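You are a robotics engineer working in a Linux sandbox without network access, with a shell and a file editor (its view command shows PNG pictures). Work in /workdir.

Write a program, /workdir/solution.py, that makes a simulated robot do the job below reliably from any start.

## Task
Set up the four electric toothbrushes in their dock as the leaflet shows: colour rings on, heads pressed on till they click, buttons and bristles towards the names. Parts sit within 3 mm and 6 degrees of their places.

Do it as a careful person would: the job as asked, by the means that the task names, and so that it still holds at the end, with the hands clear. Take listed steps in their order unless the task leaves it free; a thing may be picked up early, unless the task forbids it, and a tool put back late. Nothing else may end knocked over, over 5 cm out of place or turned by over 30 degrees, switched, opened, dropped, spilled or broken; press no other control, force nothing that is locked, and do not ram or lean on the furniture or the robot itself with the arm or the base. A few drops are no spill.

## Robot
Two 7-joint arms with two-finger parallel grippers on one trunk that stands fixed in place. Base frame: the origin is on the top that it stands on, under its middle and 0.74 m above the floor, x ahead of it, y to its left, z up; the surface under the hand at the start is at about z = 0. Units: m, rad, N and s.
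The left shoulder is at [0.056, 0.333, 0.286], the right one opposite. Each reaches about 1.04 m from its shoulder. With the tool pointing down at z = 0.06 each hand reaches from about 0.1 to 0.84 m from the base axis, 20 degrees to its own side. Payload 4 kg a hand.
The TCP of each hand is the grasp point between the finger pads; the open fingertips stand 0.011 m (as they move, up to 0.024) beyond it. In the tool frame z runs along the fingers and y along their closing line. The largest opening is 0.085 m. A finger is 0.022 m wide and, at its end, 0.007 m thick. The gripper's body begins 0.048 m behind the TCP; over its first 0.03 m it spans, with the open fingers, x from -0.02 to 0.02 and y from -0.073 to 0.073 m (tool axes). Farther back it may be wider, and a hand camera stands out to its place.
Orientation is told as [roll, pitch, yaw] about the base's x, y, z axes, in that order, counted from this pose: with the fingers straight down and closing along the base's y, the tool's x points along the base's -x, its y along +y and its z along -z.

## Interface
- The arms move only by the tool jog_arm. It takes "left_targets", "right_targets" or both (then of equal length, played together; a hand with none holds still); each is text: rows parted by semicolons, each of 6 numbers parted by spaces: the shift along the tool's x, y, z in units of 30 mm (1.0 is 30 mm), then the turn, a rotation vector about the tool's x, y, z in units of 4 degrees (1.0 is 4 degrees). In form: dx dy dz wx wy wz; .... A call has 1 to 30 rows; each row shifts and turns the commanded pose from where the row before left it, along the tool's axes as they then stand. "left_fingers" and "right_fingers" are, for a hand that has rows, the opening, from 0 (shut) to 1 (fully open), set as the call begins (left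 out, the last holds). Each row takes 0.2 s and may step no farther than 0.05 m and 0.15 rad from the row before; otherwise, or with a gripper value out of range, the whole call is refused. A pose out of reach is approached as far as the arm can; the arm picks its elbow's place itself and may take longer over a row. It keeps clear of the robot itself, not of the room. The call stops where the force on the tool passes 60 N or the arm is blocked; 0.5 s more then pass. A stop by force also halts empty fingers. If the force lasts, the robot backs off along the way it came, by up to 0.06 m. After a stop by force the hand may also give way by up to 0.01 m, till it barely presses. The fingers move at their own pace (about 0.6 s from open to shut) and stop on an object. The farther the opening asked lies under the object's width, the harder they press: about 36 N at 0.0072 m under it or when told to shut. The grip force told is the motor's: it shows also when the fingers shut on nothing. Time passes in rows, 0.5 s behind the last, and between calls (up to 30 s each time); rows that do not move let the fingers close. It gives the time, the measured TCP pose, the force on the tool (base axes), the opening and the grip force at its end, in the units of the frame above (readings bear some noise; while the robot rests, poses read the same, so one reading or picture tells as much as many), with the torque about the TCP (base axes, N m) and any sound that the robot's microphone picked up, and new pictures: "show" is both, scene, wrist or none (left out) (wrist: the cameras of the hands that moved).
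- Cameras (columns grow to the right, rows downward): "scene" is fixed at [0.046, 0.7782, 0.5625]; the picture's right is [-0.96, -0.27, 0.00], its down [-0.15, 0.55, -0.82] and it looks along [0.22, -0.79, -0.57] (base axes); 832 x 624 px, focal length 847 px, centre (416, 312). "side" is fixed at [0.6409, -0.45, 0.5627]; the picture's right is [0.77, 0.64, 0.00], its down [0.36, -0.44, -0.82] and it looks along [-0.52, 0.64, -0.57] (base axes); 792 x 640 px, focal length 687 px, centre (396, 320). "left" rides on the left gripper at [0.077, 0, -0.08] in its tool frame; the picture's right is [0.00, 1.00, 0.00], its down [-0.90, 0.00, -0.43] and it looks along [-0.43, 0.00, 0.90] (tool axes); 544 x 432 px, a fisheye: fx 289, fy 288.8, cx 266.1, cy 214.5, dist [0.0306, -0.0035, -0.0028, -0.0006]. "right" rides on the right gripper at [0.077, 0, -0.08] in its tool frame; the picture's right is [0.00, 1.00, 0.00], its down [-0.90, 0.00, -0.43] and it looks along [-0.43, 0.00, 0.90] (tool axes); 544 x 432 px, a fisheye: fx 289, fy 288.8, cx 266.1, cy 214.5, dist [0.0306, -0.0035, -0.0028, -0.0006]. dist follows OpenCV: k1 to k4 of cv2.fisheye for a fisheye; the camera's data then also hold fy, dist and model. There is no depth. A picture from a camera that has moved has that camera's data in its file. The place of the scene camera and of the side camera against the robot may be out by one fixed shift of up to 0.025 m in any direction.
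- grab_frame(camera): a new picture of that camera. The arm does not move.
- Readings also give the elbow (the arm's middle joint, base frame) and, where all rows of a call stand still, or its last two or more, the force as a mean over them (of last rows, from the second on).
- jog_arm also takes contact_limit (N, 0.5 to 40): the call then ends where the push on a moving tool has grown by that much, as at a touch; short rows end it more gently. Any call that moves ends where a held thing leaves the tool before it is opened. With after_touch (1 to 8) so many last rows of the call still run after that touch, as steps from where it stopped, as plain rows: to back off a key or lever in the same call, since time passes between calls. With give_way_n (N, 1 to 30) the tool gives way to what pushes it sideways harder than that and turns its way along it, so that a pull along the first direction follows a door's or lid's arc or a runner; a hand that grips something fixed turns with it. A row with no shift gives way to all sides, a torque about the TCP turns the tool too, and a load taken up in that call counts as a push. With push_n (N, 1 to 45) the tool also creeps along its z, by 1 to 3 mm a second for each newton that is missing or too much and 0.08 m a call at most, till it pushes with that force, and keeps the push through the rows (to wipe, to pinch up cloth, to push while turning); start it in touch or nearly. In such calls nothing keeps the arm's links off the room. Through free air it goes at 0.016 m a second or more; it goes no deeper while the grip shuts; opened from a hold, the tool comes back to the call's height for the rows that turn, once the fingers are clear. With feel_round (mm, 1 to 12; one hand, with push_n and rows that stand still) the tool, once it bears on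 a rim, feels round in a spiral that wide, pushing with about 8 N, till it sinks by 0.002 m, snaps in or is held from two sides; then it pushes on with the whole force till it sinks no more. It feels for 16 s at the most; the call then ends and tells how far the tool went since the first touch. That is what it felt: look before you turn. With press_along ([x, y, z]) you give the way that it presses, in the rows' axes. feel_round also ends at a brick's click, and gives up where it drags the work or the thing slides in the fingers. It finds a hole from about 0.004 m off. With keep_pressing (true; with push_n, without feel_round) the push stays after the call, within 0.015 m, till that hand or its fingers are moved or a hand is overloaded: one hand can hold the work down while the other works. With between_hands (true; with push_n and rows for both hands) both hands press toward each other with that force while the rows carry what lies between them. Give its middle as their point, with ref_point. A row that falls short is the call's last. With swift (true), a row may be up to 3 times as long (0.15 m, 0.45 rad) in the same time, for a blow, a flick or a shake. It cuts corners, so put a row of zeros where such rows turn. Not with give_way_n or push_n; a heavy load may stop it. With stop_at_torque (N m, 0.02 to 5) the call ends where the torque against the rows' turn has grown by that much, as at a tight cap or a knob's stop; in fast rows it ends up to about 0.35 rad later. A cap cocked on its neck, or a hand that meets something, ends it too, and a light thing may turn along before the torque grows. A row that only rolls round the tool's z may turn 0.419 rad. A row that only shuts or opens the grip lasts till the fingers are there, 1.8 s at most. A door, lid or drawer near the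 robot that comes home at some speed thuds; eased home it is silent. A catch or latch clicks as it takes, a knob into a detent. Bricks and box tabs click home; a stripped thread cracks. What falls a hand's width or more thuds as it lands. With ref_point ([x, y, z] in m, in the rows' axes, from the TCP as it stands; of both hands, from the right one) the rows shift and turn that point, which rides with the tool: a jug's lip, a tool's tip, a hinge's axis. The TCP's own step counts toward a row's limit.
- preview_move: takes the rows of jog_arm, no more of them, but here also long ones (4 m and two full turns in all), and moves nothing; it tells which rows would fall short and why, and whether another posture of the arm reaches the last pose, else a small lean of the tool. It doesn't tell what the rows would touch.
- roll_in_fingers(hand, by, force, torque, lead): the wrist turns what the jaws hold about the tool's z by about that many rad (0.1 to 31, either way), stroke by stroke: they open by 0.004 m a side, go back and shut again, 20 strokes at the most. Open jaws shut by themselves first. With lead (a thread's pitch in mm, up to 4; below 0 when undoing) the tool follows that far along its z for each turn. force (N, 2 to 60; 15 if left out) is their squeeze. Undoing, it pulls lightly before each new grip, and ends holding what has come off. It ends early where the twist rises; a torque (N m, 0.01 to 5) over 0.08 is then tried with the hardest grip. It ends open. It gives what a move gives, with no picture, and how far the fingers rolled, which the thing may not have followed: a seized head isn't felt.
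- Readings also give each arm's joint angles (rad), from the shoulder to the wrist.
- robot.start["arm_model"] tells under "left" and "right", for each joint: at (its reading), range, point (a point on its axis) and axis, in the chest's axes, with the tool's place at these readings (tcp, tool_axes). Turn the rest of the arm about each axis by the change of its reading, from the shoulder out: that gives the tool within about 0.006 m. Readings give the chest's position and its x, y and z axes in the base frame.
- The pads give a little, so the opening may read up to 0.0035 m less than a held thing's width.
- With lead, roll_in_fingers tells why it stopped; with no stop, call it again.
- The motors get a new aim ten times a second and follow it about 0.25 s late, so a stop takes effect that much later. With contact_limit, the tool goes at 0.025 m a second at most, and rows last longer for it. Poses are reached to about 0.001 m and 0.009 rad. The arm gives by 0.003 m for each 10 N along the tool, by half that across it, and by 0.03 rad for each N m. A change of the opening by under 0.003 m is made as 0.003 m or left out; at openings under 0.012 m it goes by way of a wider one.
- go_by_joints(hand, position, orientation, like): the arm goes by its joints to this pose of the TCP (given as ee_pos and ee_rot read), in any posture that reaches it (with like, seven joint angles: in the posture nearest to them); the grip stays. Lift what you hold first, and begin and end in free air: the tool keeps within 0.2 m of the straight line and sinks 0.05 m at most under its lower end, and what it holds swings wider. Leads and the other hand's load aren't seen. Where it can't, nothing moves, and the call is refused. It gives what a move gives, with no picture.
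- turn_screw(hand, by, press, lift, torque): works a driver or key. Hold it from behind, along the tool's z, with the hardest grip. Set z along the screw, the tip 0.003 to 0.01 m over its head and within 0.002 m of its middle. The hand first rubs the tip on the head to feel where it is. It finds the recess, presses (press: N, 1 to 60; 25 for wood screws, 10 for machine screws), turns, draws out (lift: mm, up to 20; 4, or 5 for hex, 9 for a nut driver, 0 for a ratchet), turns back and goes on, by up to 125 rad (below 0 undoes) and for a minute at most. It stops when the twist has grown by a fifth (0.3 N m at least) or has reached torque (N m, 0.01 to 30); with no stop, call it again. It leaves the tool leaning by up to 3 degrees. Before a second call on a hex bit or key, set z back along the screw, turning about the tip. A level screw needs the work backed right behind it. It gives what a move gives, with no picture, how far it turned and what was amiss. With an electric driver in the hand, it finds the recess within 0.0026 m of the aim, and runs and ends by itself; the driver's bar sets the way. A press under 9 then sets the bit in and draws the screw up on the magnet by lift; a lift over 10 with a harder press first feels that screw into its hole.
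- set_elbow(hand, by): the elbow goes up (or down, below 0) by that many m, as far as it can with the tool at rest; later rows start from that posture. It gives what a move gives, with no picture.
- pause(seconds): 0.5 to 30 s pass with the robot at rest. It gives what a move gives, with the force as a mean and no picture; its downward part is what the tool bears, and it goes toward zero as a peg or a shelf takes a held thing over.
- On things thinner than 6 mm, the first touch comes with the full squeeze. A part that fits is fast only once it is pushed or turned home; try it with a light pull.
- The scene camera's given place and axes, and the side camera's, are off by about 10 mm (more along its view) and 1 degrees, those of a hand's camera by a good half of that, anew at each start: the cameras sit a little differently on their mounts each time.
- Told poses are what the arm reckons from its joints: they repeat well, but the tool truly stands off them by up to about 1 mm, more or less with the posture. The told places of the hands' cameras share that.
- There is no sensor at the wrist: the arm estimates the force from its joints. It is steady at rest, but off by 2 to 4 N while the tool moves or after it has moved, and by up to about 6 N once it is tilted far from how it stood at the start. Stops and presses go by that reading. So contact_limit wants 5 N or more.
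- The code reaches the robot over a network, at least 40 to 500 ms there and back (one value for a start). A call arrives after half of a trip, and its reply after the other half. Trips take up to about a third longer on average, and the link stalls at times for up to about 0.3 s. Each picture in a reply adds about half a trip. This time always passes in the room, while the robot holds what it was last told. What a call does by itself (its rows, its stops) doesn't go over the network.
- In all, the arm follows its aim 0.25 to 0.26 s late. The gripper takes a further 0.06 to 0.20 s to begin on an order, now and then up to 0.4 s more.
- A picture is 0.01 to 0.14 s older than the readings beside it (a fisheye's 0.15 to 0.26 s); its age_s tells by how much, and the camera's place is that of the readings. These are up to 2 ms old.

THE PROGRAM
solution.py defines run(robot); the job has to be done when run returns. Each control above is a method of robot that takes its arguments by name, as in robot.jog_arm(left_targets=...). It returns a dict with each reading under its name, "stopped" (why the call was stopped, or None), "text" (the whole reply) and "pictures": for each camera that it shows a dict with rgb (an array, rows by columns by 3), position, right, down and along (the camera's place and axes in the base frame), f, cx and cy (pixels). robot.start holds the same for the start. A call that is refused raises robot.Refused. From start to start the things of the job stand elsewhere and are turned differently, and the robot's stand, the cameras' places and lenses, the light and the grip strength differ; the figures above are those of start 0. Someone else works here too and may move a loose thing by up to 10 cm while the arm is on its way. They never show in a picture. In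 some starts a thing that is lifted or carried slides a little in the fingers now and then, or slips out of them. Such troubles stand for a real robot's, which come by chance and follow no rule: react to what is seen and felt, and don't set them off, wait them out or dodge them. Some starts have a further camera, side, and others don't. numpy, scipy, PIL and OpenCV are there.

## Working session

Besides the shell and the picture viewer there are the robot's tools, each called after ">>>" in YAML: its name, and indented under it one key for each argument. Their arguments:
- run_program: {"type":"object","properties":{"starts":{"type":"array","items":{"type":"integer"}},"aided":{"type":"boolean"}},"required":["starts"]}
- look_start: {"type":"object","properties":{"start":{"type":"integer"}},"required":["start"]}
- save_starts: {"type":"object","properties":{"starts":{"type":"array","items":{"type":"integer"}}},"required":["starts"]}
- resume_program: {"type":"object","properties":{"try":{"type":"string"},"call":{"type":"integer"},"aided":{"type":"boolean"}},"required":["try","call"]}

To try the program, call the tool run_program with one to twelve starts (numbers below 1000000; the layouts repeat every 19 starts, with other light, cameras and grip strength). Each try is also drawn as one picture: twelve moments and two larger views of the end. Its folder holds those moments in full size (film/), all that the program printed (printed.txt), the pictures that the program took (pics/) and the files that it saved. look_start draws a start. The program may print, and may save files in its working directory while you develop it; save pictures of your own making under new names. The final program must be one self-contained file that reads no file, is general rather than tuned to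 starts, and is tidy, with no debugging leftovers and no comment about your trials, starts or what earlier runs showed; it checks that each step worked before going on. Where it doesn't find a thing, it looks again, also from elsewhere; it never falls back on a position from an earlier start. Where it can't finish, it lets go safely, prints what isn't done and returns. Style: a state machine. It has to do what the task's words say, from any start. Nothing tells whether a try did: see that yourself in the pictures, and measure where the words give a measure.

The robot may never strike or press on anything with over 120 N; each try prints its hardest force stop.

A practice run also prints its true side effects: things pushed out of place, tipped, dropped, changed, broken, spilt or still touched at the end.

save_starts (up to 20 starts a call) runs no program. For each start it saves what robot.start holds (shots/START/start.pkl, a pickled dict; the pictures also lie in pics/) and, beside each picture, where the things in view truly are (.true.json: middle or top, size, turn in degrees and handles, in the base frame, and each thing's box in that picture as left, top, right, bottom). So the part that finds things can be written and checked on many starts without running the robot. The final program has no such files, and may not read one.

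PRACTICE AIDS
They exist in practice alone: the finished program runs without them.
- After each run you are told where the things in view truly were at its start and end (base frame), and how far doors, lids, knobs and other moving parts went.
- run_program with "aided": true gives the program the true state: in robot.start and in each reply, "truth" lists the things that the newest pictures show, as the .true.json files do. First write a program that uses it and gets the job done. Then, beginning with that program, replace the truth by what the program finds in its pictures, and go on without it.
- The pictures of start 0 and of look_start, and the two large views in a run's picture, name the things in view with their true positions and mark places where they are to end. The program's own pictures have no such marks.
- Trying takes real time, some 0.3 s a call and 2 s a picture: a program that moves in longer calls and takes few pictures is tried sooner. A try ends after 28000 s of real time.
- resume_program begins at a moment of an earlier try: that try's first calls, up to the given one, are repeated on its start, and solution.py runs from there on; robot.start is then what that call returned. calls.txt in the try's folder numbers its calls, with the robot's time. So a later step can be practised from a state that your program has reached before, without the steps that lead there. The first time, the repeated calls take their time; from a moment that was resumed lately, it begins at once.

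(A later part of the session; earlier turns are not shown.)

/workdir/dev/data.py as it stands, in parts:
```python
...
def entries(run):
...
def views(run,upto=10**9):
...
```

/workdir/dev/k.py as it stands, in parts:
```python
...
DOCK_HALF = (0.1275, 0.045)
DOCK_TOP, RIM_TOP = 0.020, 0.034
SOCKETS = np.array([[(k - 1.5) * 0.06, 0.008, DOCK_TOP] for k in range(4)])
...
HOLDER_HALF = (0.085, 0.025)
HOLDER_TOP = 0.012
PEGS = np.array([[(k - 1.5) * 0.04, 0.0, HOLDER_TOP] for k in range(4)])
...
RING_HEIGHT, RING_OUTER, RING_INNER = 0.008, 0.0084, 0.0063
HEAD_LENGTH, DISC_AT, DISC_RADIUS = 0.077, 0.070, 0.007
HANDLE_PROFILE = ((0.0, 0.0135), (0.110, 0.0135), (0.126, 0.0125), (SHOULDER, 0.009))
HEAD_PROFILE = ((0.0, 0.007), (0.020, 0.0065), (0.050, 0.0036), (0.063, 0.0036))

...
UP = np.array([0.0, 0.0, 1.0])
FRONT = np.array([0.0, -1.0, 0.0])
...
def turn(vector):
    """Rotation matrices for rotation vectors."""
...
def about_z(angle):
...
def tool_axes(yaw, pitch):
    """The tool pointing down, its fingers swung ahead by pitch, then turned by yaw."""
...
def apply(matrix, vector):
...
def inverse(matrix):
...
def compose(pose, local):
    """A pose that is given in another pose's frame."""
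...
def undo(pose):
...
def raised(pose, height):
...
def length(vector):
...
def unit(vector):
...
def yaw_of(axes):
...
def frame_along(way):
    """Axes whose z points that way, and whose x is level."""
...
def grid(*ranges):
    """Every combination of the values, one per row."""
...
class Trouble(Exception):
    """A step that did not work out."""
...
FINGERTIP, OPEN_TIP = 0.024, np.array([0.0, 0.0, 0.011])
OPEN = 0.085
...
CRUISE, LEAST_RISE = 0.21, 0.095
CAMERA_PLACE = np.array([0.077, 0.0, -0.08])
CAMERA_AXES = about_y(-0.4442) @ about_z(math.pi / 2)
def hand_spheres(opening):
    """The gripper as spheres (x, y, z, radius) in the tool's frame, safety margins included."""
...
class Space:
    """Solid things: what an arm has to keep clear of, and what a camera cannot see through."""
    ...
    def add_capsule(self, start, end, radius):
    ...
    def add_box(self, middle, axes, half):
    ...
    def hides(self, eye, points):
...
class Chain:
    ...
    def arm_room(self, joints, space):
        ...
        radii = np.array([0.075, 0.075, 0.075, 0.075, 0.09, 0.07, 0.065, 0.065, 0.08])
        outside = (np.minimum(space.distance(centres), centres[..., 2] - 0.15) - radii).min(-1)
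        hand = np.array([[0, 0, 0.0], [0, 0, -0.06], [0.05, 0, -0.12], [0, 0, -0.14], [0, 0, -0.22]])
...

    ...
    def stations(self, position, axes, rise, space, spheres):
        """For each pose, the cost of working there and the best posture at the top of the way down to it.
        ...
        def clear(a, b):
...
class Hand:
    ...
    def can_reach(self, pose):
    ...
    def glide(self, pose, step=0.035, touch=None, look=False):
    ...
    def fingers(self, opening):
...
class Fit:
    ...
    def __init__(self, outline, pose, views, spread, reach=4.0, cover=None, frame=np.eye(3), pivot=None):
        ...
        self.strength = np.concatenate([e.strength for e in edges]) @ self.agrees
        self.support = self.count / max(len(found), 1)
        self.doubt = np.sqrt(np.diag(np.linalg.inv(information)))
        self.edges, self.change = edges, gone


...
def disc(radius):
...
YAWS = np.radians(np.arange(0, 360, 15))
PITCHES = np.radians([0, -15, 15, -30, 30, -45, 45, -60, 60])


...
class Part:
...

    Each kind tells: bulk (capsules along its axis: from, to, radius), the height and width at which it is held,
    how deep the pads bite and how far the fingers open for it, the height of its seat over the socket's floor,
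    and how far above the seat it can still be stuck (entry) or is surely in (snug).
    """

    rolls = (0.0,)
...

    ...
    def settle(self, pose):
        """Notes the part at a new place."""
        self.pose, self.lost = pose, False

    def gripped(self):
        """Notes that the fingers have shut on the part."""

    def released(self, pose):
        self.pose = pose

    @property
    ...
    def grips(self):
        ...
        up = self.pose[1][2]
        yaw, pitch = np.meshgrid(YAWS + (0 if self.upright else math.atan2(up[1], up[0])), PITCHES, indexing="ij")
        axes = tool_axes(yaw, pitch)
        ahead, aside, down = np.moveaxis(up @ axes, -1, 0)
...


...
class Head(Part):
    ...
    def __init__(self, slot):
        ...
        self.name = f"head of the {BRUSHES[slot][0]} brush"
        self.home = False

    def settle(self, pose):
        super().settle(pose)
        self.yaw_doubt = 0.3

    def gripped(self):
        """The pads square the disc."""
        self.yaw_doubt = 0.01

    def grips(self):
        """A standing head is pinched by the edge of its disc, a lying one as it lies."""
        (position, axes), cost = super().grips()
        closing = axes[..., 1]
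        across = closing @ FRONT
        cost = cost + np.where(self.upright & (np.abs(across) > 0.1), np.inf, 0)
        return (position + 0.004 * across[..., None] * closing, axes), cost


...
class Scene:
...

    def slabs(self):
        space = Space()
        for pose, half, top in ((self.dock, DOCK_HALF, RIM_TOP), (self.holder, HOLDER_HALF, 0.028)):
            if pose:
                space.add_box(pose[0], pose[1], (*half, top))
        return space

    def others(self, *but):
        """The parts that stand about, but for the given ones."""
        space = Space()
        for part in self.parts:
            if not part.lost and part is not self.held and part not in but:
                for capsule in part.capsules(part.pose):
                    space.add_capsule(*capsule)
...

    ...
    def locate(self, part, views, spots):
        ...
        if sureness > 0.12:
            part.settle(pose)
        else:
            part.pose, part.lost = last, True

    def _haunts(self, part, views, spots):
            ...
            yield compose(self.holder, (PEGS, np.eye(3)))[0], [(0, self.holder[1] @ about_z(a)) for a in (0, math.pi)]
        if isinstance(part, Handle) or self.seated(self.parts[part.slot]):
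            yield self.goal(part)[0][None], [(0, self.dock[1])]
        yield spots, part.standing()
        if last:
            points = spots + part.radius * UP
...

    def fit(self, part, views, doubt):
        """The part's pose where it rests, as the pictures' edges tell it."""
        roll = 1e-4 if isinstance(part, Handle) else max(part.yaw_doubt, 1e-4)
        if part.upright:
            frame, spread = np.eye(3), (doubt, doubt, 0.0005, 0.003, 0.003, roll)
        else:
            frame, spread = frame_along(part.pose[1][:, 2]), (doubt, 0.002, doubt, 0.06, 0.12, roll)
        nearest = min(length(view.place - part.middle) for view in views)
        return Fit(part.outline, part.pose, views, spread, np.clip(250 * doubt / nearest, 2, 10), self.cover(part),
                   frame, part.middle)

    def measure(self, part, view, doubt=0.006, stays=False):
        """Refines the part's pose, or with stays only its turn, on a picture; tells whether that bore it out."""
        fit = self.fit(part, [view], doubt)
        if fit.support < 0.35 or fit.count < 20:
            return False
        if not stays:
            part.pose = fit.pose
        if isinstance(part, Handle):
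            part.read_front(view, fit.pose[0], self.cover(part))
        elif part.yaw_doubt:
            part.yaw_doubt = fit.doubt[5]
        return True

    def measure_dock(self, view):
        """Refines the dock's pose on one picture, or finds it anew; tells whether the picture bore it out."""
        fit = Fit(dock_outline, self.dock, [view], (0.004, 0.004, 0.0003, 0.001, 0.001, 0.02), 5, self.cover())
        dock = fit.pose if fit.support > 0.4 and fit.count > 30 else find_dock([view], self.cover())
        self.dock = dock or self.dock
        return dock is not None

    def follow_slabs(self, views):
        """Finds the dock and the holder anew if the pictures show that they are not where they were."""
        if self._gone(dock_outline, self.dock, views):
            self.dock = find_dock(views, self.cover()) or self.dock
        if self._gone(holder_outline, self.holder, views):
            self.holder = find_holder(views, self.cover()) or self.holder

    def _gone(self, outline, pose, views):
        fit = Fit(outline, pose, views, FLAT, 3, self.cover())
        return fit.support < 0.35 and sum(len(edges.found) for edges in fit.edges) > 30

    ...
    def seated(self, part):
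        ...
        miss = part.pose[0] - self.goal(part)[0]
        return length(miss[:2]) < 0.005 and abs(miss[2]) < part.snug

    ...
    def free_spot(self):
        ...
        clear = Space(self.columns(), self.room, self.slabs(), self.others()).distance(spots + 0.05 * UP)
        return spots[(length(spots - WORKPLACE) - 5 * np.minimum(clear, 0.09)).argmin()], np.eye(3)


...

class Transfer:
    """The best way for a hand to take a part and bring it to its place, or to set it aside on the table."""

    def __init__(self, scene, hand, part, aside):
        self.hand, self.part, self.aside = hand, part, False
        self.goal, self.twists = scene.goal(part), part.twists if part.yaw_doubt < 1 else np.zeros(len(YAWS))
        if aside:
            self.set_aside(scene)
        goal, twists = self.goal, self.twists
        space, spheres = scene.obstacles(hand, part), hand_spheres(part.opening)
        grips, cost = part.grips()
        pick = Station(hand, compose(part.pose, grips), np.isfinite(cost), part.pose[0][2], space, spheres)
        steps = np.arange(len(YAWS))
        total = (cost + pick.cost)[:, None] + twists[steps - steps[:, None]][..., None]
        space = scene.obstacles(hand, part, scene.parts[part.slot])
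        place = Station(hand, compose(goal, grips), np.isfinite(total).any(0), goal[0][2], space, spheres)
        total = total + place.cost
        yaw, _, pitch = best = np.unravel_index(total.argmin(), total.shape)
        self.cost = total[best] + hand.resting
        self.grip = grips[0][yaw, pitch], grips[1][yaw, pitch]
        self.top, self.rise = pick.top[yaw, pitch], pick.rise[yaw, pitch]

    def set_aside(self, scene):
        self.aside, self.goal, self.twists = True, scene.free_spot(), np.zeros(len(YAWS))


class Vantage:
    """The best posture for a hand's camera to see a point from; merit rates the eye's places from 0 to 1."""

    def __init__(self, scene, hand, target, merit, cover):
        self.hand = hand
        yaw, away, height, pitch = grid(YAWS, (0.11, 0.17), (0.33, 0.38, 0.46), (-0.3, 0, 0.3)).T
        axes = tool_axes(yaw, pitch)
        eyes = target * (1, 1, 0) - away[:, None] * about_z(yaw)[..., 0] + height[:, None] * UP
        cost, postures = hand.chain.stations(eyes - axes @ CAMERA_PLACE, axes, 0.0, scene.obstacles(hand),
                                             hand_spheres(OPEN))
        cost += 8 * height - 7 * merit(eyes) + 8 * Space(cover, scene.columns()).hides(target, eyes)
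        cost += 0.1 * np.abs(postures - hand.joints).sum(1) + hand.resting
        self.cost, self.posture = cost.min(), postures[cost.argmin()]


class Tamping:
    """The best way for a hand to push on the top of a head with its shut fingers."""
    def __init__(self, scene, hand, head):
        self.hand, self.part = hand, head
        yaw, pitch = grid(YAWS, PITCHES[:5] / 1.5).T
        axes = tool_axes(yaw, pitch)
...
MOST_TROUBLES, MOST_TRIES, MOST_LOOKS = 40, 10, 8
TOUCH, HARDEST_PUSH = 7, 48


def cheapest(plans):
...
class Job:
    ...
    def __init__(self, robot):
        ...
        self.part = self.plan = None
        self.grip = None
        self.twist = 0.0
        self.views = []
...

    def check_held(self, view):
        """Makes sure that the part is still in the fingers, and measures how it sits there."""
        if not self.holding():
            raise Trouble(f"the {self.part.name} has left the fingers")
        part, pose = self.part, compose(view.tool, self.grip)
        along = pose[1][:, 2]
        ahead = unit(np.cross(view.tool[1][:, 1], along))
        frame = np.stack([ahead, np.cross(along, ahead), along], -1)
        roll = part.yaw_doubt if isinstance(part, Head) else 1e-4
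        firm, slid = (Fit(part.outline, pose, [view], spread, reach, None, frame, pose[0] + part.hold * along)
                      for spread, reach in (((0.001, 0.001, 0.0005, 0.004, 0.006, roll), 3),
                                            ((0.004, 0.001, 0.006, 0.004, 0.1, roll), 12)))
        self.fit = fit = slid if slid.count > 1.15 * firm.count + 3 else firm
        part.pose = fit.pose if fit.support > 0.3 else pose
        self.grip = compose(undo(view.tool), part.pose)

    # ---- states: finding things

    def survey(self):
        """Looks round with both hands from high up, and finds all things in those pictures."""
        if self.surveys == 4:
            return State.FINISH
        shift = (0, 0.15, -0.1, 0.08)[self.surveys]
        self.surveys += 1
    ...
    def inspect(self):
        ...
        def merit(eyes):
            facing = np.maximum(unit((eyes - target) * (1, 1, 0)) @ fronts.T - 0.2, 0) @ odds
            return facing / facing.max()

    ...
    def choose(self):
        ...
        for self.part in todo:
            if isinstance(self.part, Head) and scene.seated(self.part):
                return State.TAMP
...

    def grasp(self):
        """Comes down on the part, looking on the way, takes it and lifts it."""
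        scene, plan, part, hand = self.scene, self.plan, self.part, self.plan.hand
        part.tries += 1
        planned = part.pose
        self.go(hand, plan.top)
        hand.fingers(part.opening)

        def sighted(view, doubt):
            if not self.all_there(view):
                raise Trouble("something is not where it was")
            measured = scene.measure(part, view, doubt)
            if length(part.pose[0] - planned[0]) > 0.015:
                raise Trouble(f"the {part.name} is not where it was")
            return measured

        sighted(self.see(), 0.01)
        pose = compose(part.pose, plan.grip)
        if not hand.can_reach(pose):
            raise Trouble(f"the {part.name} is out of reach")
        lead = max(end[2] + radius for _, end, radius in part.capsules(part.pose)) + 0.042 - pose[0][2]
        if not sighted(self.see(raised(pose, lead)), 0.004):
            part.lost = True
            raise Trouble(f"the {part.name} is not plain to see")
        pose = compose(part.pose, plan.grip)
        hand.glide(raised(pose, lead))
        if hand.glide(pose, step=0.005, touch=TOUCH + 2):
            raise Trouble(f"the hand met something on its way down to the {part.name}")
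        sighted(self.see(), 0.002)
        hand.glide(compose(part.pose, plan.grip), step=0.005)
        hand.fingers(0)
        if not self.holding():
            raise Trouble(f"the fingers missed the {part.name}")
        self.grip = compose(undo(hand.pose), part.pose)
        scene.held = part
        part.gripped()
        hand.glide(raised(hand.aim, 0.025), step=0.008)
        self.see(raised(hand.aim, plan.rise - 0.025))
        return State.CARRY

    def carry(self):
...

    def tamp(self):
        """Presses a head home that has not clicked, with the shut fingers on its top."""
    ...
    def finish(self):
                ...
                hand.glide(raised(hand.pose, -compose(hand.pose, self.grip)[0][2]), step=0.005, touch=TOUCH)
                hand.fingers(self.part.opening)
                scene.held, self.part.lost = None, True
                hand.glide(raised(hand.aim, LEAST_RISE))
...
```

```bash
cd /workdir; grep -v "measure\|held" runs/013_start1/log.txt | cut -c1-170 | awk 'NR>1' | grep -v CARRY | grep -v "^#[0-9-]* GRASP" | tail -75; cd tmp; python - <<'E'
from old import *
E=entries('013_start1'); T=[o['truth'] for n,a,b,o in E if isinstance(o,dict) and o.get('pictures') and 'truth' in o][-1]
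for t in T: print(t['name'],t['centre'],t['yaw'],t['tilt'])
E
```

```text
#60-63 RELEASE Ha0 (0,-1,-0,4°) [4s cpu0.1]
#63-63 CHOOSE Ha1 right cost 0.9 pitch 15 rise 0.21 aside False [1s cpu0.9]
#76-81 INSERT Ha1 gap 1.1 F [-0.1 -2.  -0.4] [10s cpu0.2]
#81-84 RELEASE Ha1 (1,-1,-0,-8°) [4s cpu0.1]
#84-84 CHOOSE Ha2 right cost 1.0 pitch 15 rise 0.21 aside False [1s cpu0.8]
#97-102 INSERT Ha2 gap 0.6 F [-0.3 -3.   0.3] [10s cpu0.2]
#102-105 RELEASE Ha2 (2,-1,-0,-0°) [5s cpu0.1]
#105-105 CHOOSE Ha3 right cost 3.4 pitch 30 rise 0.21 aside False [1s cpu0.9]
#120-125 INSERT Ha3 gap 0.5 F [ 0.9 -3.2  0.5] [11s cpu0.2]
#125-128 RELEASE Ha3 (1,-1,0,1°) [4s cpu0.1]
#128-128 CHOOSE Ha0  [0s cpu0.0]
#128-131 INSPECT Ha0 Ha0(0,-1,-0,1°)d1.5 Ha1(1,-1,-0,-1°)d1.3 Ha2(2,-1,-0,-1°)d1.3 Ha3(1,-1,0,0°)d1.5 [8s cpu0.6]
#131-131 CHOOSE Ha1 right cost 0.5 pitch 0 rise 0.19 aside False [0s cpu0.3]
#144-149 INSERT Ha1 gap 0.6 F [0.7 0.6 2.3] [11s cpu0.2]
#149-152 RELEASE Ha1 (1,-0,0,-0°) [5s cpu0.1]
#152-152 CHOOSE Ha1  [0s cpu0.0]
#152-155 INSPECT Ha1 Ha0(0,-1,-0,0°)d1.0 Ha1(1,-0,0,1°)d1.4 Ha2(2,-1,-0,-1°)d0.9 Ha3(1,-1,0,-0°)d1.0 [6s cpu0.7]
#155-155 CHOOSE Ri0 right cost 0.9 pitch 15 rise 0.21 aside False [1s cpu1.0]
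#168-170 RECOVER Ri0  [2s cpu0.0]
#170-170 CHOOSE Ri0  [0s cpu0.0]
#170-175 SEARCH Ri0 Ha0(0,-1,-0,0°) Ha1(1,-0,0,1°) Ha2(2,-1,-0,-1°) Ha3(1,-1,0,-0°) Ri0(1,-1,0,tilt180) Ri1(0,0,-0) Ri2(-1,-3,0) Ri3(1,-2,-0) He0(-0,-1,1,6°) He1(1,-0,0,0
#175-175 CHOOSE Ri0 right cost 0.2 pitch 0 rise 0.21 aside False [1s cpu0.8]
#188-193 INSERT Ri0 gap 2.1 F [-1.4 -1.6  0.4] [12s cpu0.4]
#193-196 RELEASE Ri0 (1,-1,0,tilt180) [4s cpu0.1]
#196-196 CHOOSE Ha0 right cost 1.3 pitch 0 rise 0.19 aside False [1s cpu1.0]
#209-214 INSERT Ha0 gap 0.2 F [-0.6 -2.9  0.8] [15s cpu0.3]
#214-217 RELEASE Ha0 (1,-1,0,1°) [4s cpu0.1]
#217-217 CHOOSE Ha0  [0s cpu0.0]
#217-220 INSPECT Ha0 Ha0(1,-1,0,2°)d1.4 Ha1(1,-0,0,-0°)d1.0 Ha2(2,-1,-0,-1°)d0.9 Ha3(1,-1,0,-0°)d0.9 [6s cpu0.8]
#220-220 CHOOSE Ri1 right cost 1.3 pitch 15 rise 0.21 aside False [1s cpu0.5]
#233-259 INSERT Ri1 TROUBLE the purple ring does not go in
#259-261 RECOVER Ri1  [2s cpu0.0]
#262-288 INSERT Ri1 TROUBLE the purple ring does not go in
#288-290 RECOVER Ri1  [4s cpu0.0]
#291-296 INSERT Ri1 gap 1.9 F [ 3.1 -1.4  0.4] [12s cpu0.2]
#296-299 RELEASE Ri1 (-14,8,0) [4s cpu0.1]
#299-299 CHOOSE Ri1 right cost 0.2 pitch 0 rise 0.21 aside False [1s cpu0.9]
#304-306 RECOVER Ri1  [2s cpu0.0]
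#306-306 CHOOSE Ri1  [0s cpu0.0]
#306-311 SEARCH Ri1 Ha0(1,-1,0,2°) Ha1(2,-1,0,-0°) Ha2(2,-1,-0,-1°) Ha3(1,-1,0,-0°) Ri0(2,-1,0,tilt180) Ri1(1,-1,0) Ri2(-1,-3,0) Ri3(1,-2,-0) He0(-0,-1,1,6°) He1(1,-0,0,0
#311-311 CHOOSE Ri1 right cost 0.2 pitch 0 rise 0.21 aside False [1s cpu0.9]
#324-337 INSERT Ri1 gap 2.9 F [-0.5 -1.9  2. ] [33s cpu0.7]
#337-340 RELEASE Ri1 (2,-1,1) [4s cpu0.1]
#340-340 CHOOSE Ri2 left cost 3.1 pitch 30 rise 0.21 aside False [0s cpu0.5]
#356-361 INSERT Ri2 gap -1.0 F [ 0.7 -0.5  3. ] [12s cpu0.3]
#361-364 RELEASE Ri2 (-0,-1,1) [5s cpu0.1]
#364-364 CHOOSE Ri3 right cost 1.7 pitch 0 rise 0.21 aside False [1s cpu0.5]
#380-385 INSERT Ri3 gap -1.1 F [-1.2 -0.2  1.3] [12s cpu0.3]
#385-388 RELEASE Ri3 (0,-1,1) [5s cpu0.1]
#388-388 CHOOSE He0 right cost 3.1 pitch 15 rise 0.20 aside False [0s cpu0.1]
#401-406 INSERT He0 gap 5.9 F [ 1.  -0.5  2.2] [17s cpu0.3]
#406-414 PRESS He0 home True [31s cpu0.0]
#414-417 RELEASE He0 (2,-1,1,-1°) [6s cpu0.1]
#417-417 CHOOSE Ha2 right cost 1.3 pitch 0 rise 0.19 aside False [0s cpu0.3]
#430-435 INSERT Ha2 gap -0.3 F [ 0.  -1.6  1.7] [15s cpu0.3]
#435-438 RELEASE Ha2 (1,-1,1,-0°) [6s cpu0.1]
#438-438 CHOOSE Ri2  [0s cpu0.0]
#438-443 SEARCH Ri2 Ha0(1,-1,0,2°) Ha1(1,-1,0,-0°) Ha2(1,-1,1,-0°) Ha3(0,-1,0,-0°) Ri0(1,-2,0,tilt180) Ri1(2,-1,1) Ri2(2,-1,1) Ri3(0,-1,1) He0(2,-1,1,-1°) He1(1,-0,0,0°) 
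#443-443 CHOOSE Ha2  [0s cpu0.0]
#443-445 INSPECT Ha2 Ha0(1,-1,0,2°)d1.1 Ha1(1,-1,0,0°)d0.9 Ha2(1,-1,1,0°)d1.6 Ha3(0,-1,0,-0°)d0.9 [7s cpu0.6]
#445-445 CHOOSE He1 right cost 1.1 pitch 15 rise 0.20 aside False [0s cpu0.1]
#459-464 INSERT He1 gap 5.2 F [-0.3  0.3  0.4] [17s cpu0.3]
#464-474 PRESS He1 home True [43s cpu0.1]
#474-477 RELEASE He1 (1,-2,2,-0°) [7s cpu0.1]
#477-477 CHOOSE He2 right cost 3.4 pitch 15 rise 0.20 aside False [0s cpu0.1]
#490-495 INSERT He2 gap 10.9 F [ 0.5  0.  -0.7] [18s cpu0.4]
#495-508 PRESS He2 home True [59s cpu0.1]
#508-511 RELEASE He2 (1,-2,2,-1°) [7s cpu0.1]
#511-511 CHOOSE He3 left cost 2.1 pitch 0 rise 0.20 aside False [0s cpu0.1]
#527-532 INSERT He3 gap 12.6 F [1.6 1.8 1. ] [18s cpu0.4]
#532-544 PRESS He3 home True [52s cpu0.1]
#544-547 RELEASE He3 (-1,2,0,0°) [7s cpu0.1]
#547-547 CHOOSE He3  [0s cpu0.0]
#547-550 VERIFY He3 Ha0(1,-1,0,2°) Ha1(1,-2,0,1°) Ha2(1,-2,1,1°) Ha3(-1,2,-0,-0°) Ri0(1,-2,0,tilt180) Ri1(1,-2,1) Ri2(1,-2,1) Ri3(0,-0,1) He0(2,-1,1,-1°) He1(1,-2,2,-0°) 
#550-552 FINISH He3  [5s cpu0.0]
toothbrush dock [0.18, 0.149, 0.017] -171.0 0
black toothbrush handle [0.271, 0.155, 0.105] -172.0 0
red brush ring [0.271, 0.155, 0.164] 122.0 180
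white toothbrush handle [0.211, 0.146, 0.105] -171.0 0
purple brush ring [0.211, 0.146, 0.164] 176.0 0
pink toothbrush handle [0.151, 0.138, 0.105] -171.0 0
yellow brush ring [0.151, 0.138, 0.164] 21.0 0
green toothbrush handle [0.092, 0.128, 0.105] -172.0 0
blue brush ring [0.092, 0.128, 0.164] -44.0 0
fresh brush head [0.211, 0.148, 0.206] -171.0 0
fresh brush head [0.27, 0.157, 0.207] -171.0 0
fresh brush head [0.151, 0.14, 0.206] -171.0 0
fresh brush head [0.092, 0.13, 0.207] -172.0 1
brush head holder [0.234, -0.14, 0.014] -84.0 0
leaflet [0.534, 0.027, 0.133] -72.0 0
```

```bash
cd /workdir; python - <<'E'
import sys; sys.path.insert(0,'tmp')
from ed import *
edit('src/b_kin.py','centres[..., 2] - 0.15) - radii','centres[..., 2] - 0.02) - radii')

# ---- fit
edit('src/e_fit.py','''        self.support = self.count / max(len(found), 1)
''','''        self.shown = len(found)
        self.support = self.count / max(self.shown, 1)
''')

# ---- parts
edit('src/g_parts.py',
'''PITCHES = np.radians([0, -15, 15, -30, 30, -45, 45, -60, 60])
''','''STEEP_PITCHES = np.radians([0, -15, 15, -30, 30, -45, 45, -60, 60])
FLAT_PITCHES = np.radians([-45, 45, -55, 55, -65, 65, -75, 75, -90, 90])
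''',
'''    Each kind tells: bulk (capsules along its axis: from, to, radius), the height and width at which it is held,
    how deep the pads bite and how far the fingers open for it, the height of its seat over the socket's floor,
    and how far above the seat it can still be stuck (entry) or is surely in (snug).
    """
''','''    Each kind tells: bulk (capsules along its axis: from, to, radius), the height and width at which it is held,
    how deep the pads bite and how far the fingers open for it, the height of its seat over the socket's floor,
    how far above the seat it can still be stuck (entry) or is surely in (snug), and the cost of each twist in it.
    """
''',
'''        self.pose, self.lost = pose, False

    def gripped(self):
        """Notes that the fingers have shut on the part."""

    def released(self, pose):
        self.pose = pose
''','''        self.pose, self.lost = pose, False
        self.views = []

    def released(self, pose):
        self.pose = pose
''',
'''        yaw, pitch = np.meshgrid(YAWS + (0 if self.upright else math.atan2(up[1], up[0])), PITCHES, indexing="ij")
''','''        yaws, pitches = (YAWS, STEEP_PITCHES) if self.upright else (YAWS + math.atan2(up[1], up[0]), FLAT_PITCHES)
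        yaw, pitch = np.meshgrid(yaws, pitches, indexing="ij")
''',
'''        self.home = False

    def settle(self, pose):
        super().settle(pose)
        self.yaw_doubt = 0.3

    def gripped(self):
        """The pads square the disc."""
        self.yaw_doubt = 0.01

    def grips(self):
        """A standing head is pinched by the edge of its disc, a lying one as it lies."""
        (position, axes), cost = super().grips()
        closing = axes[..., 1]
        across = closing @ FRONT
        cost = cost + np.where(self.upright & (np.abs(across) > 0.1), np.inf, 0)
        return (position + 0.004 * across[..., None] * closing, axes), cost
''','''        self.pressed = self.home = False

    def settle(self, pose):
        super().settle(pose)
        self.yaw_doubt = 0.3

    def grips(self):
        """A standing head is pinched by the edge of its disc, a lying one by its stem."""
        (position, axes), cost = super().grips()
        if self.upright:
            return (position, axes), cost + np.where(np.abs(axes[..., 1] @ FRONT) > 0.1, np.inf, 0)
        return (position + (0.02 - self.hold) * UP, axes), cost
''')

# ---- scene
between('src/h_scene.py','    def slabs(self):','    def others(','''    def slabs(self):
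        """The dock and the holder, a little lower than they are, so that the fingertips may come down to them."""
        space = Space()
        for pose, half, top in ((self.dock, DOCK_HALF, DOCK_TOP), (self.holder, HOLDER_HALF, HOLDER_TOP)):
            if pose:
                space.add_box(pose[0], pose[1], (*half, top - 0.004))
        if self.dock:
            space.add_box(*compose(self.dock, (SOCKETS.mean(0), np.eye(3))), (0.105, 0.016, RIM_TOP - DOCK_TOP))
            for peg in compose(self.holder, (PEGS, np.eye(3)))[0]:
                space.add_capsule(peg, peg + 0.014 * UP, 0.003)
        return space

''')
between('src/h_scene.py','    def fit(self, part','    def follow_slabs','''    def fit(self, part, views, doubt):
        """The part's pose where it rests, as the pictures' edges tell it; a lying part may lean on something."""
        roll = 1e-4 if isinstance(part, Handle) else max(part.yaw_doubt, 1e-4)
        if part.upright:
            frame, spread = np.eye(3), (doubt, doubt, 0.0005, 0.003, 0.003, roll)
        else:
            rise = doubt if len(views) > 1 else 0.001
            frame, spread = frame_along(part.pose[1][:, 2]), (doubt, rise, doubt, 20 * rise, 20 * doubt, roll)
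        nearest = min(length(view.place - part.middle) for view in views)
        return Fit(part.outline, part.pose, views, spread, np.clip(250 * doubt / nearest, 2, 10), self.cover(part),
                   frame, part.middle)

    def measure(self, part, view, doubt=0.006, stays=False):
        """Refines the part's pose, or with stays only its turn; tells whether the picture bore the part out.

        The answer is None where the picture shows too little of it to tell.
        """
        fit = self.fit(part, [view], doubt)
        if fit.support < 0.35 or fit.count < 20:
            return False if fit.shown > 40 else None
        if not part.upright:
            part.views = part.views[-3:] + [view]
            fit = self.fit(part, part.views, doubt)
        if not stays:
            part.pose = fit.pose
        if isinstance(part, Handle) and part.upright:
            part.read_front(view, fit.pose[0], self.cover(part))
        elif isinstance(part, Head):
            part.yaw_doubt = max(fit.doubt[5], 0.06)
        return True

    def measure_dock(self, view):
        """Refines the dock's pose on one picture, or finds it anew; the answer is like that of measure."""
        fit = Fit(dock_outline, self.dock, [view], (0.004, 0.004, 0.0003, 0.001, 0.001, 0.02), 5, self.cover())
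        dock = fit.pose if fit.support > 0.4 and fit.count > 30 else find_dock([view], self.cover())
        self.dock = dock or self.dock
        return True if dock else False if fit.shown > 70 else None

''')
edit('src/h_scene.py',
'''fit.support < 0.35 and sum(len(edges.found) for edges in fit.edges) > 30''','''fit.support < 0.35 and fit.shown > 30''',
'''            part.settle(pose)
        else:''','''            part.settle(pose)
            part.views = views[-3:]
        else:''',
'''        if isinstance(part, Handle) or self.seated(self.parts[part.slot]):
            yield self.goal(part)[0][None], [(0, self.dock[1])]
''','''        if isinstance(part, Handle) or self.seated(self.parts[part.slot]):
            loose = isinstance(part, Head) and not part.home
            yield self.goal(part)[0][None] + loose * HEAD_LOOSE * UP, [(0, self.dock[1] @ about_z(a)) for a in part.rolls]
''',
'''length(miss[:2]) < 0.005 and''','''length(miss[:2]) < 0.009 and''',
'''        if isinstance(part, Handle):
            return not part.worth_a_look and part.yaw_doubt < 1 and self.twist(part) < math.radians(3.5)
''','''        if isinstance(part, Handle):
            square = not part.worth_a_look and part.yaw_doubt < 1 and self.twist(part) < math.radians(3.5)
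            return square or self.seated(self.parts[4 + part.slot])
''',
'''        return spots[(length(spots - WORKPLACE) - 5 * np.minimum(clear, 0.09)).argmin()], np.eye(3)
''','''        return spots[(length(spots - WORKPLACE) - 5 * np.minimum(clear, 0.12)).argmin()], np.eye(3)

    def blind(self, tools, target, *but):
        """Whether the camera of a hand at each of the tool poses fails to see the target."""
        eyes, axes = compose(tools, (CAMERA_PLACE, CAMERA_AXES))
        across, down, ahead = np.moveaxis(apply(inverse(axes), target - eyes), -1, 0)
        hidden = Space(self.columns(), self.others(*but)).hides(target, eyes.reshape(-1, 3)).reshape(down.shape)
        return hidden | (np.abs(down + 0.1 * ahead) > 0.7 * ahead) | (np.abs(across) > ahead)
''',
'''PITCHES[:5] / 1.5''','''STEEP_PITCHES[:5] / 1.5''')
between('src/h_scene.py','class Transfer:','class Tamping:','''class Transfer:
    """The best way for a hand to take a part and bring it to its place, or to set it aside on the table.

    The part is to end at its stance in the goal's frame, once that is turned by one of the allowed twists.
    """

    def __init__(self, scene, hand, part, aside):
        self.hand, self.part, self.origin, self.lying = hand, part, part.pose, not part.upright
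        self.opening = part.opening + 0.01 * self.lying
        self.aside, self.goal, self.stance = False, scene.goal(part), (np.zeros(3), np.eye(3))
        self.twists = np.zeros(len(YAWS)) if self.lying or part.yaw_doubt > 1 else part.twists
        spheres = hand_spheres(self.opening)
        grips, cost = part.grips()
        tools = compose(part.pose, grips)
        pick = Station(hand, tools, np.isfinite(cost), part.pose[0][2], scene.obstacles(hand, part), spheres)
        cost = cost + pick.cost + 2 * scene.blind(raised(tools, 0.05), part.middle, part)
        cost += min(part.tries, 3) * np.random.default_rng(part.tries).uniform(size=cost.shape)
        if aside:
            self.set_aside(scene)
        else:
            handle, steps = scene.parts[part.slot], np.arange(len(YAWS))
            cost = cost[:, None] + self.twists[steps - steps[:, None]][..., None]
            tools = compose(self.goal, grips)
            place = Station(hand, tools, np.isfinite(cost).any(0), self.goal[0][2], scene.obstacles(hand, part, handle),
                            spheres)
            cost = (cost + place.cost + 2 * scene.blind(raised(tools, 0.03), self.goal[0], part, handle)).min(1)
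        best = np.unravel_index(cost.argmin(), cost.shape)
        self.cost = cost[best] + hand.resting
        self.grip = grips[0][best], grips[1][best]
        self.top, self.rise = pick.top[best], pick.rise[best]

    def set_aside(self, scene):
        """The part is to stand or lie on a free spot of the table as it did where it was taken."""
        self.aside, self.goal, self.twists = True, scene.free_spot(), np.zeros(len(YAWS))
        if self.lying:
            axes = self.origin[1]
            lowest = min(min(a[2], b[2]) - radius for a, b, radius in self.part.capsules((np.zeros(3), axes)))
            self.stance = -self.part.hold * 0.75 * axes[:, 2] * (1, 1, 0) - lowest * UP, axes

    def end(self, twist):
        """The part's pose at the goal."""
        return compose((self.goal[0], self.goal[1] @ about_z(twist)), self.stance)


class Vantage:
    """The best posture for a hand's camera to see a point from; merit rates the eye's places from 0 to 1."""

    def __init__(self, scene, hand, target, merit, cover):
        self.hand = hand
        yaw, away, height, pitch = grid(YAWS, (0.11, 0.17, 0.23), (0.33, 0.38, 0.46), (-0.3, 0, 0.3)).T
        axes = tool_axes(yaw, pitch)
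        eyes = target * (1, 1, 0) - away[:, None] * about_z(yaw)[..., 0] + height[:, None] * UP
        cost, postures = hand.chain.stations(eyes - axes @ CAMERA_PLACE, axes, 0.0, scene.obstacles(hand),
                                             hand_spheres(OPEN))
        askew = length(unit(target - eyes) - axes @ CAMERA_AXES[:, 2])
        cost += 8 * height + 6 * askew ** 2 - 7 * merit(eyes) + 8 * Space(cover, scene.columns()).hides(target, eyes)
        cost += 0.1 * np.abs(postures - hand.joints).sum(1) + hand.resting
        self.cost, self.posture = cost.min(), postures[cost.argmin()]


''')
edit('src/a_head.py','HEAD_LENGTH, DISC_AT, DISC_RADIUS = 0.077, 0.070, 0.007\n','HEAD_LENGTH, DISC_AT, DISC_RADIUS = 0.077, 0.070, 0.007\nHEAD_LOOSE = 0.006\n')

# ---- job
between('src/i_job.py','    def check_held(','    # ---- states: finding','''    def check_held(self, view):
        """Makes sure that the part is still in the fingers, and measures how far it has slid or swung in them."""
        part = self.part
        if not self.holding():
            raise Trouble(f"the {part.name} has left the fingers")
        position, axes = compose(view.tool, self.first_grip)
        pads = view.tool[0] + (FINGERTIP - part.bite) * view.tool[1][:, 2]
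        ahead = unit(np.cross(view.tool[1][:, 1], axes[:, 2]))
        frame = np.stack([ahead, np.cross(axes[:, 2], ahead), axes[:, 2]], -1)
        spread = (0.001 if self.plan.lying else 0.0003, 0.001, 0.002, 0.004, 0.015, 0.1 if isinstance(part, Head) else 1e-4)
        sags = [0 * UP, 0.004 * axes[:, 2], 0.008 * axes[:, 2]] + [0.004 * axes @ self.plan.origin[1][2]] * self.plan.lying
        best = 0
        for sag in sags:
            for swing in (0, -0.05, 0.05, -0.11, 0.11):
                spin = turn(swing * frame[:, 1])
                pose = pads + spin @ (position - sag - pads), spin @ axes
                fit = Fit(part.outline, pose, [view], spread, 4, None, frame, pads)
                score = fit.strength * (fit.support > 0.3) / (1 + 15 * length(sag) + 2 * abs(swing))
                if score > best:
                    best, self.grip = score, compose(undo(view.tool), fit.pose)
        part.pose = compose(view.tool, self.grip)

''')
edit('src/i_job.py','''        self.grip = None
''','''        self.grip = self.first_grip = None
''',
'''TOUCH, HARDEST_PUSH = 7, 48
''','''TOUCH, HARDEST_PUSH = 7, 48
AIMS = 0.002 * np.array([[0, 0, 0], [1, 0, 0], [-1, 0, 0], [0, 1, 0], [0, -1, 0], [2, 0, 0], [-2, 0, 0], [0, 0, 0]])
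''',
'''            facing = np.maximum(unit((eyes - target) * (1, 1, 0)) @ fronts.T - 0.2, 0) @ odds
''','''            facing = np.maximum(unit(eyes - target) @ fronts.T - 0.1, 0) @ odds / length(eyes - target)
''',
'''            if isinstance(self.part, Head) and scene.seated(self.part):''','''            if isinstance(self.part, Head) and self.part.pressed and scene.seated(self.part):''')
between('src/i_job.py','    def grasp(self):','    def tamp(self):','''    def grasp(self):
        """Comes down on the part, looking on the way, takes it and lifts it."""
        scene, plan, part, hand = self.scene, self.plan, self.part, self.plan.hand
        part.tries += 1
        self.go(hand, plan.top)
        hand.fingers(plan.opening)

        def sighted(view, doubt):
            if not self.all_there(view):
                raise Trouble("something is not where it was")
            measured = scene.measure(part, view, doubt)
            if length(part.pose[0] - plan.origin[0]) > 0.015:
                raise Trouble(f"the {part.name} is not where it was")
            return measured

        from_afar = sighted(self.see(), 0.01)
        pose = compose(part.pose, plan.grip)
        if not hand.can_reach(pose):
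            raise Trouble(f"the {part.name} is out of reach")
        lead = max(max(a[2], b[2]) + radius for a, b, radius in part.capsules(part.pose)) + 0.042 - pose[0][2]
        from_near = sighted(self.see(raised(pose, lead)), 0.004)
        if not (from_afar if from_near is None else from_near):
            part.lost = True
            raise Trouble(f"the {part.name} is not plain to see")
        pose = compose(part.pose, plan.grip)
        hand.glide(raised(pose, lead))
        if hand.glide(pose, step=0.005, touch=TOUCH + 2):
            raise Trouble(f"the hand met something on its way down to the {part.name}")
        sighted(self.see(), 0.002)
        hand.glide(compose(part.pose, plan.grip), step=0.005)
        hand.fingers(0)
        if not self.holding():
            part.lost = True
            raise Trouble(f"the fingers missed the {part.name}")
        self.grip = self.first_grip = compose(undo(hand.pose), part.pose)
        scene.held = part
        hand.glide(raised(hand.aim, 0.025), step=0.008)
        self.see(raised(hand.aim, plan.rise - 0.025))
        return State.CARRY

    def carry(self):
        """Takes the held part to above its goal."""
        scene, plan, part, hand = self.scene, self.plan, self.part, self.hand
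        handle = scene.parts[part.slot]
        tools = compose(plan.end(YAWS), undo(self.grip))
        space = scene.obstacles(hand) if plan.aside else scene.obstacles(hand, handle)
        station = Station(hand, tools, np.isfinite(plan.twists), plan.goal[0][2], space, hand_spheres(plan.opening))
        cost = station.cost + plan.twists + 2 * scene.blind(raised(tools, 0.03), plan.goal[0], handle)
        cost += 0.1 * np.abs(station.top - hand.joints).sum(1)
        if math.isinf(cost.min()):
            raise Trouble(f"the {part.name} cannot be put down as it is held")
        self.twist = YAWS[cost.argmin()]
        self.go(hand, station.top[cost.argmin()])
        return State.INSERT

    def seat_pose(self, view):
        """The tool's pose with the held part at its goal, as the picture tells it."""
        scene, plan, part = self.scene, self.plan, self.part
        self.all_there(view)
        if not plan.aside:
            handle = scene.parts[part.slot]
            if part is handle:
                seen = scene.measure_dock(view)
            else:
                seen = scene.seated(handle) and scene.measure(handle, view, 0.004)
            if seen is False or length(scene.goal(part)[0] - plan.goal[0]) > 0.015:
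                raise Trouble(f"the place for the {part.name} is not where it was")
            plan.goal = scene.goal(part)
        return compose(plan.end(self.twist), undo(self.grip))

    def insert(self):
        """Lowers the held part till it touches; if that is too high up, it is lifted and aimed anew.

        A head that lay on the table is only slipped over its shaft, to be taken again squarely.
        """
        plan, part, hand = self.plan, self.part, self.hand
        pose = self.seat_pose(self.see())
        if not hand.can_reach(pose):
            raise Trouble(f"the place for the {part.name} is out of reach")
        head = isinstance(part, Head) and not plan.aside
        above, snug = part.entry + 0.012, 0.015 if plan.aside else part.snug
        across = pose[1][:, 1]
        for offset in AIMS @ [np.cross(across, UP), across, UP]:
            pose = self.seat_pose(self.see(raised(pose, above)))
            shifted = pose[0] + offset, pose[1]
            hand.glide(raised(shifted, above - 0.004), step=0.005)
            if head and plan.lying:
                arrived = not hand.glide(raised(shifted, 0.013), step=0.0025, touch=TOUCH)
            else:
                arrived = hand.glide(raised(shifted, -0.006), step=0.0025, touch=TOUCH)
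            gap = hand.pose[0][2] - pose[0][2]
            if arrived and gap < snug and self.holding():
                return State.PRESS if head and not plan.lying else State.RELEASE
            hand.glide(raised(hand.aim, above - gap), step=0.01)
        raise Trouble(f"the {part.name} does not go in")

    def press(self):
        """Pushes the head down its shaft until it clicks, or slides in the fingers."""
        hand, head = self.hand, self.part
        foot = compose(hand.pose, self.grip)[0][2]
        head.pressed = True
        head.home = hand.push_home(hand.pose[0][2] - foot + self.plan.goal[0][2] - 0.003, HARDEST_PUSH)
        return State.RELEASE

    def release(self):
        """Lets go, draws back, and checks that the part stands where it was put."""
        scene, plan, part, hand = self.scene, self.plan, self.part, self.hand
        position, axes = plan.end(self.twist)
        if not plan.lying:
            axes = about_z(yaw_of(compose(hand.pose, self.grip)[1]))
        hand.fingers(plan.opening)
        scene.held = None
        part.released((position, axes))
        part.lost = plan.aside or plan.lying
        self.views.clear()
        hand.glide(raised(hand.aim, 0.02), step=0.01)
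        self.all_there(self.see(raised(hand.aim, LEAST_RISE - 0.02)))
        return State.CHOOSE

''')
edit('src/i_job.py','''                hand.fingers(self.part.opening)
''','''                hand.fingers(self.plan.opening)
''')
E
cat src/*.py > dev/k.py; cat tmp/t13.py; cat dev/lay.py
```

```text
from old import *
import lay,time,k
def scene_of(s):
    T=lay.truth(s); r=FakeRobot(); r.start=lay.start(s); H=[Hand(r,x) for x in('left','right')]
    sc=Scene(H); sc.dock=pose_of(T['toothbrush dock']); hp=pose_of(T['heads'][0])
    hs=[pose_of(x,0.012) for x in T['heads']]; hs=[(p-a@FRONT*0.002,a) for p,a in hs]
    sc.holder=(np.mean([p for p,a in hs],0)*[1,1,0],hs[0][1])
    L=pose_of(T['leaflet']); L=(L[0]+L[1]@FRONT*0.0965,L[1])
    slope=np.array([0,LEAFLET_DEPTH,LEAFLET_TOP]); tilt=turn((math.atan2(LEAFLET_TOP,LEAFLET_DEPTH),0,0))
    sc.screens.add_box(*compose(L,(slope/2-0.004*tilt[:,2],tilt)),(LEAFLET_HALF,length(slope)/2,0.004))
    turned=abs(wrap(yaw_of(L[1])+math.pi/4))<0.35
    way,far=(np.array([.7071,.7071,0]),0.555) if turned else (np.array([1.,0,0]),0.70)
    sc.room=Space(); sc.room.fields=[lambda p: far-0.01-p@way]
    for p in sc.parts:
        if isinstance(p,Handle): p.settle(pose_of(T[BRUSHES[p.slot][0]+' toothbrush handle']))
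        elif isinstance(p,Ring): p.settle(pose_of(T[BRUSHES[p.slot][1]+' brush ring']))
        else: p.settle(hs[p.slot])
    for h in H: h.joints=h.rest.copy()
    return sc,turned
if __name__=='__main__':
  for s in map(int,sys.argv[1:]):
    sc,turned=scene_of(s); t=time.time(); o=f'{s}{"T" if turned else ""}:'
    for st in range(3):
        todo=sc.parts[4*st:4*st+4]
        while todo:
            b=min((Transfer(sc,h,p,sc.goal(p),p.twists) for p in todo for h in sc.hands),key=lambda x:x.cost)
            pit=np.degrees(math.acos(min(1,-b.grip[1][2,2])))
            o+=f' {b.part.slot}{b.hand.side[0]}{b.cost:.1f}'+(f'/p{pit:.0f}' if pit>1 else '')+('/lo' if b.rise<0.1 else '')
            b.part.pose=b.goal; todo.remove(b.part)
            for h in sc.hands: h.joints=b.top if h is b.hand else h.rest.copy()
        o+=' |'
    print(o,f'{time.time()-t:.0f}s',flush=True)
import json,glob,pickle,numpy as np
def truth(s):
    T={}; heads=[]
    for f in sorted(glob.glob(f'/workdir/shots/{s}/pics/*.true.json')):
        th=json.load(open(f))['things']
        for t in th:
            if t['name']=='fresh brush head':
                if not any(np.linalg.norm(np.array(h['centre'])-t['centre'])<0.005 for h in heads): heads.append(t)
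            else: T[t['name']]=t
    T['heads']=heads
    return T
def start(s): return pickle.load(open(f'/workdir/shots/{s}/start.pkl','rb'))
```

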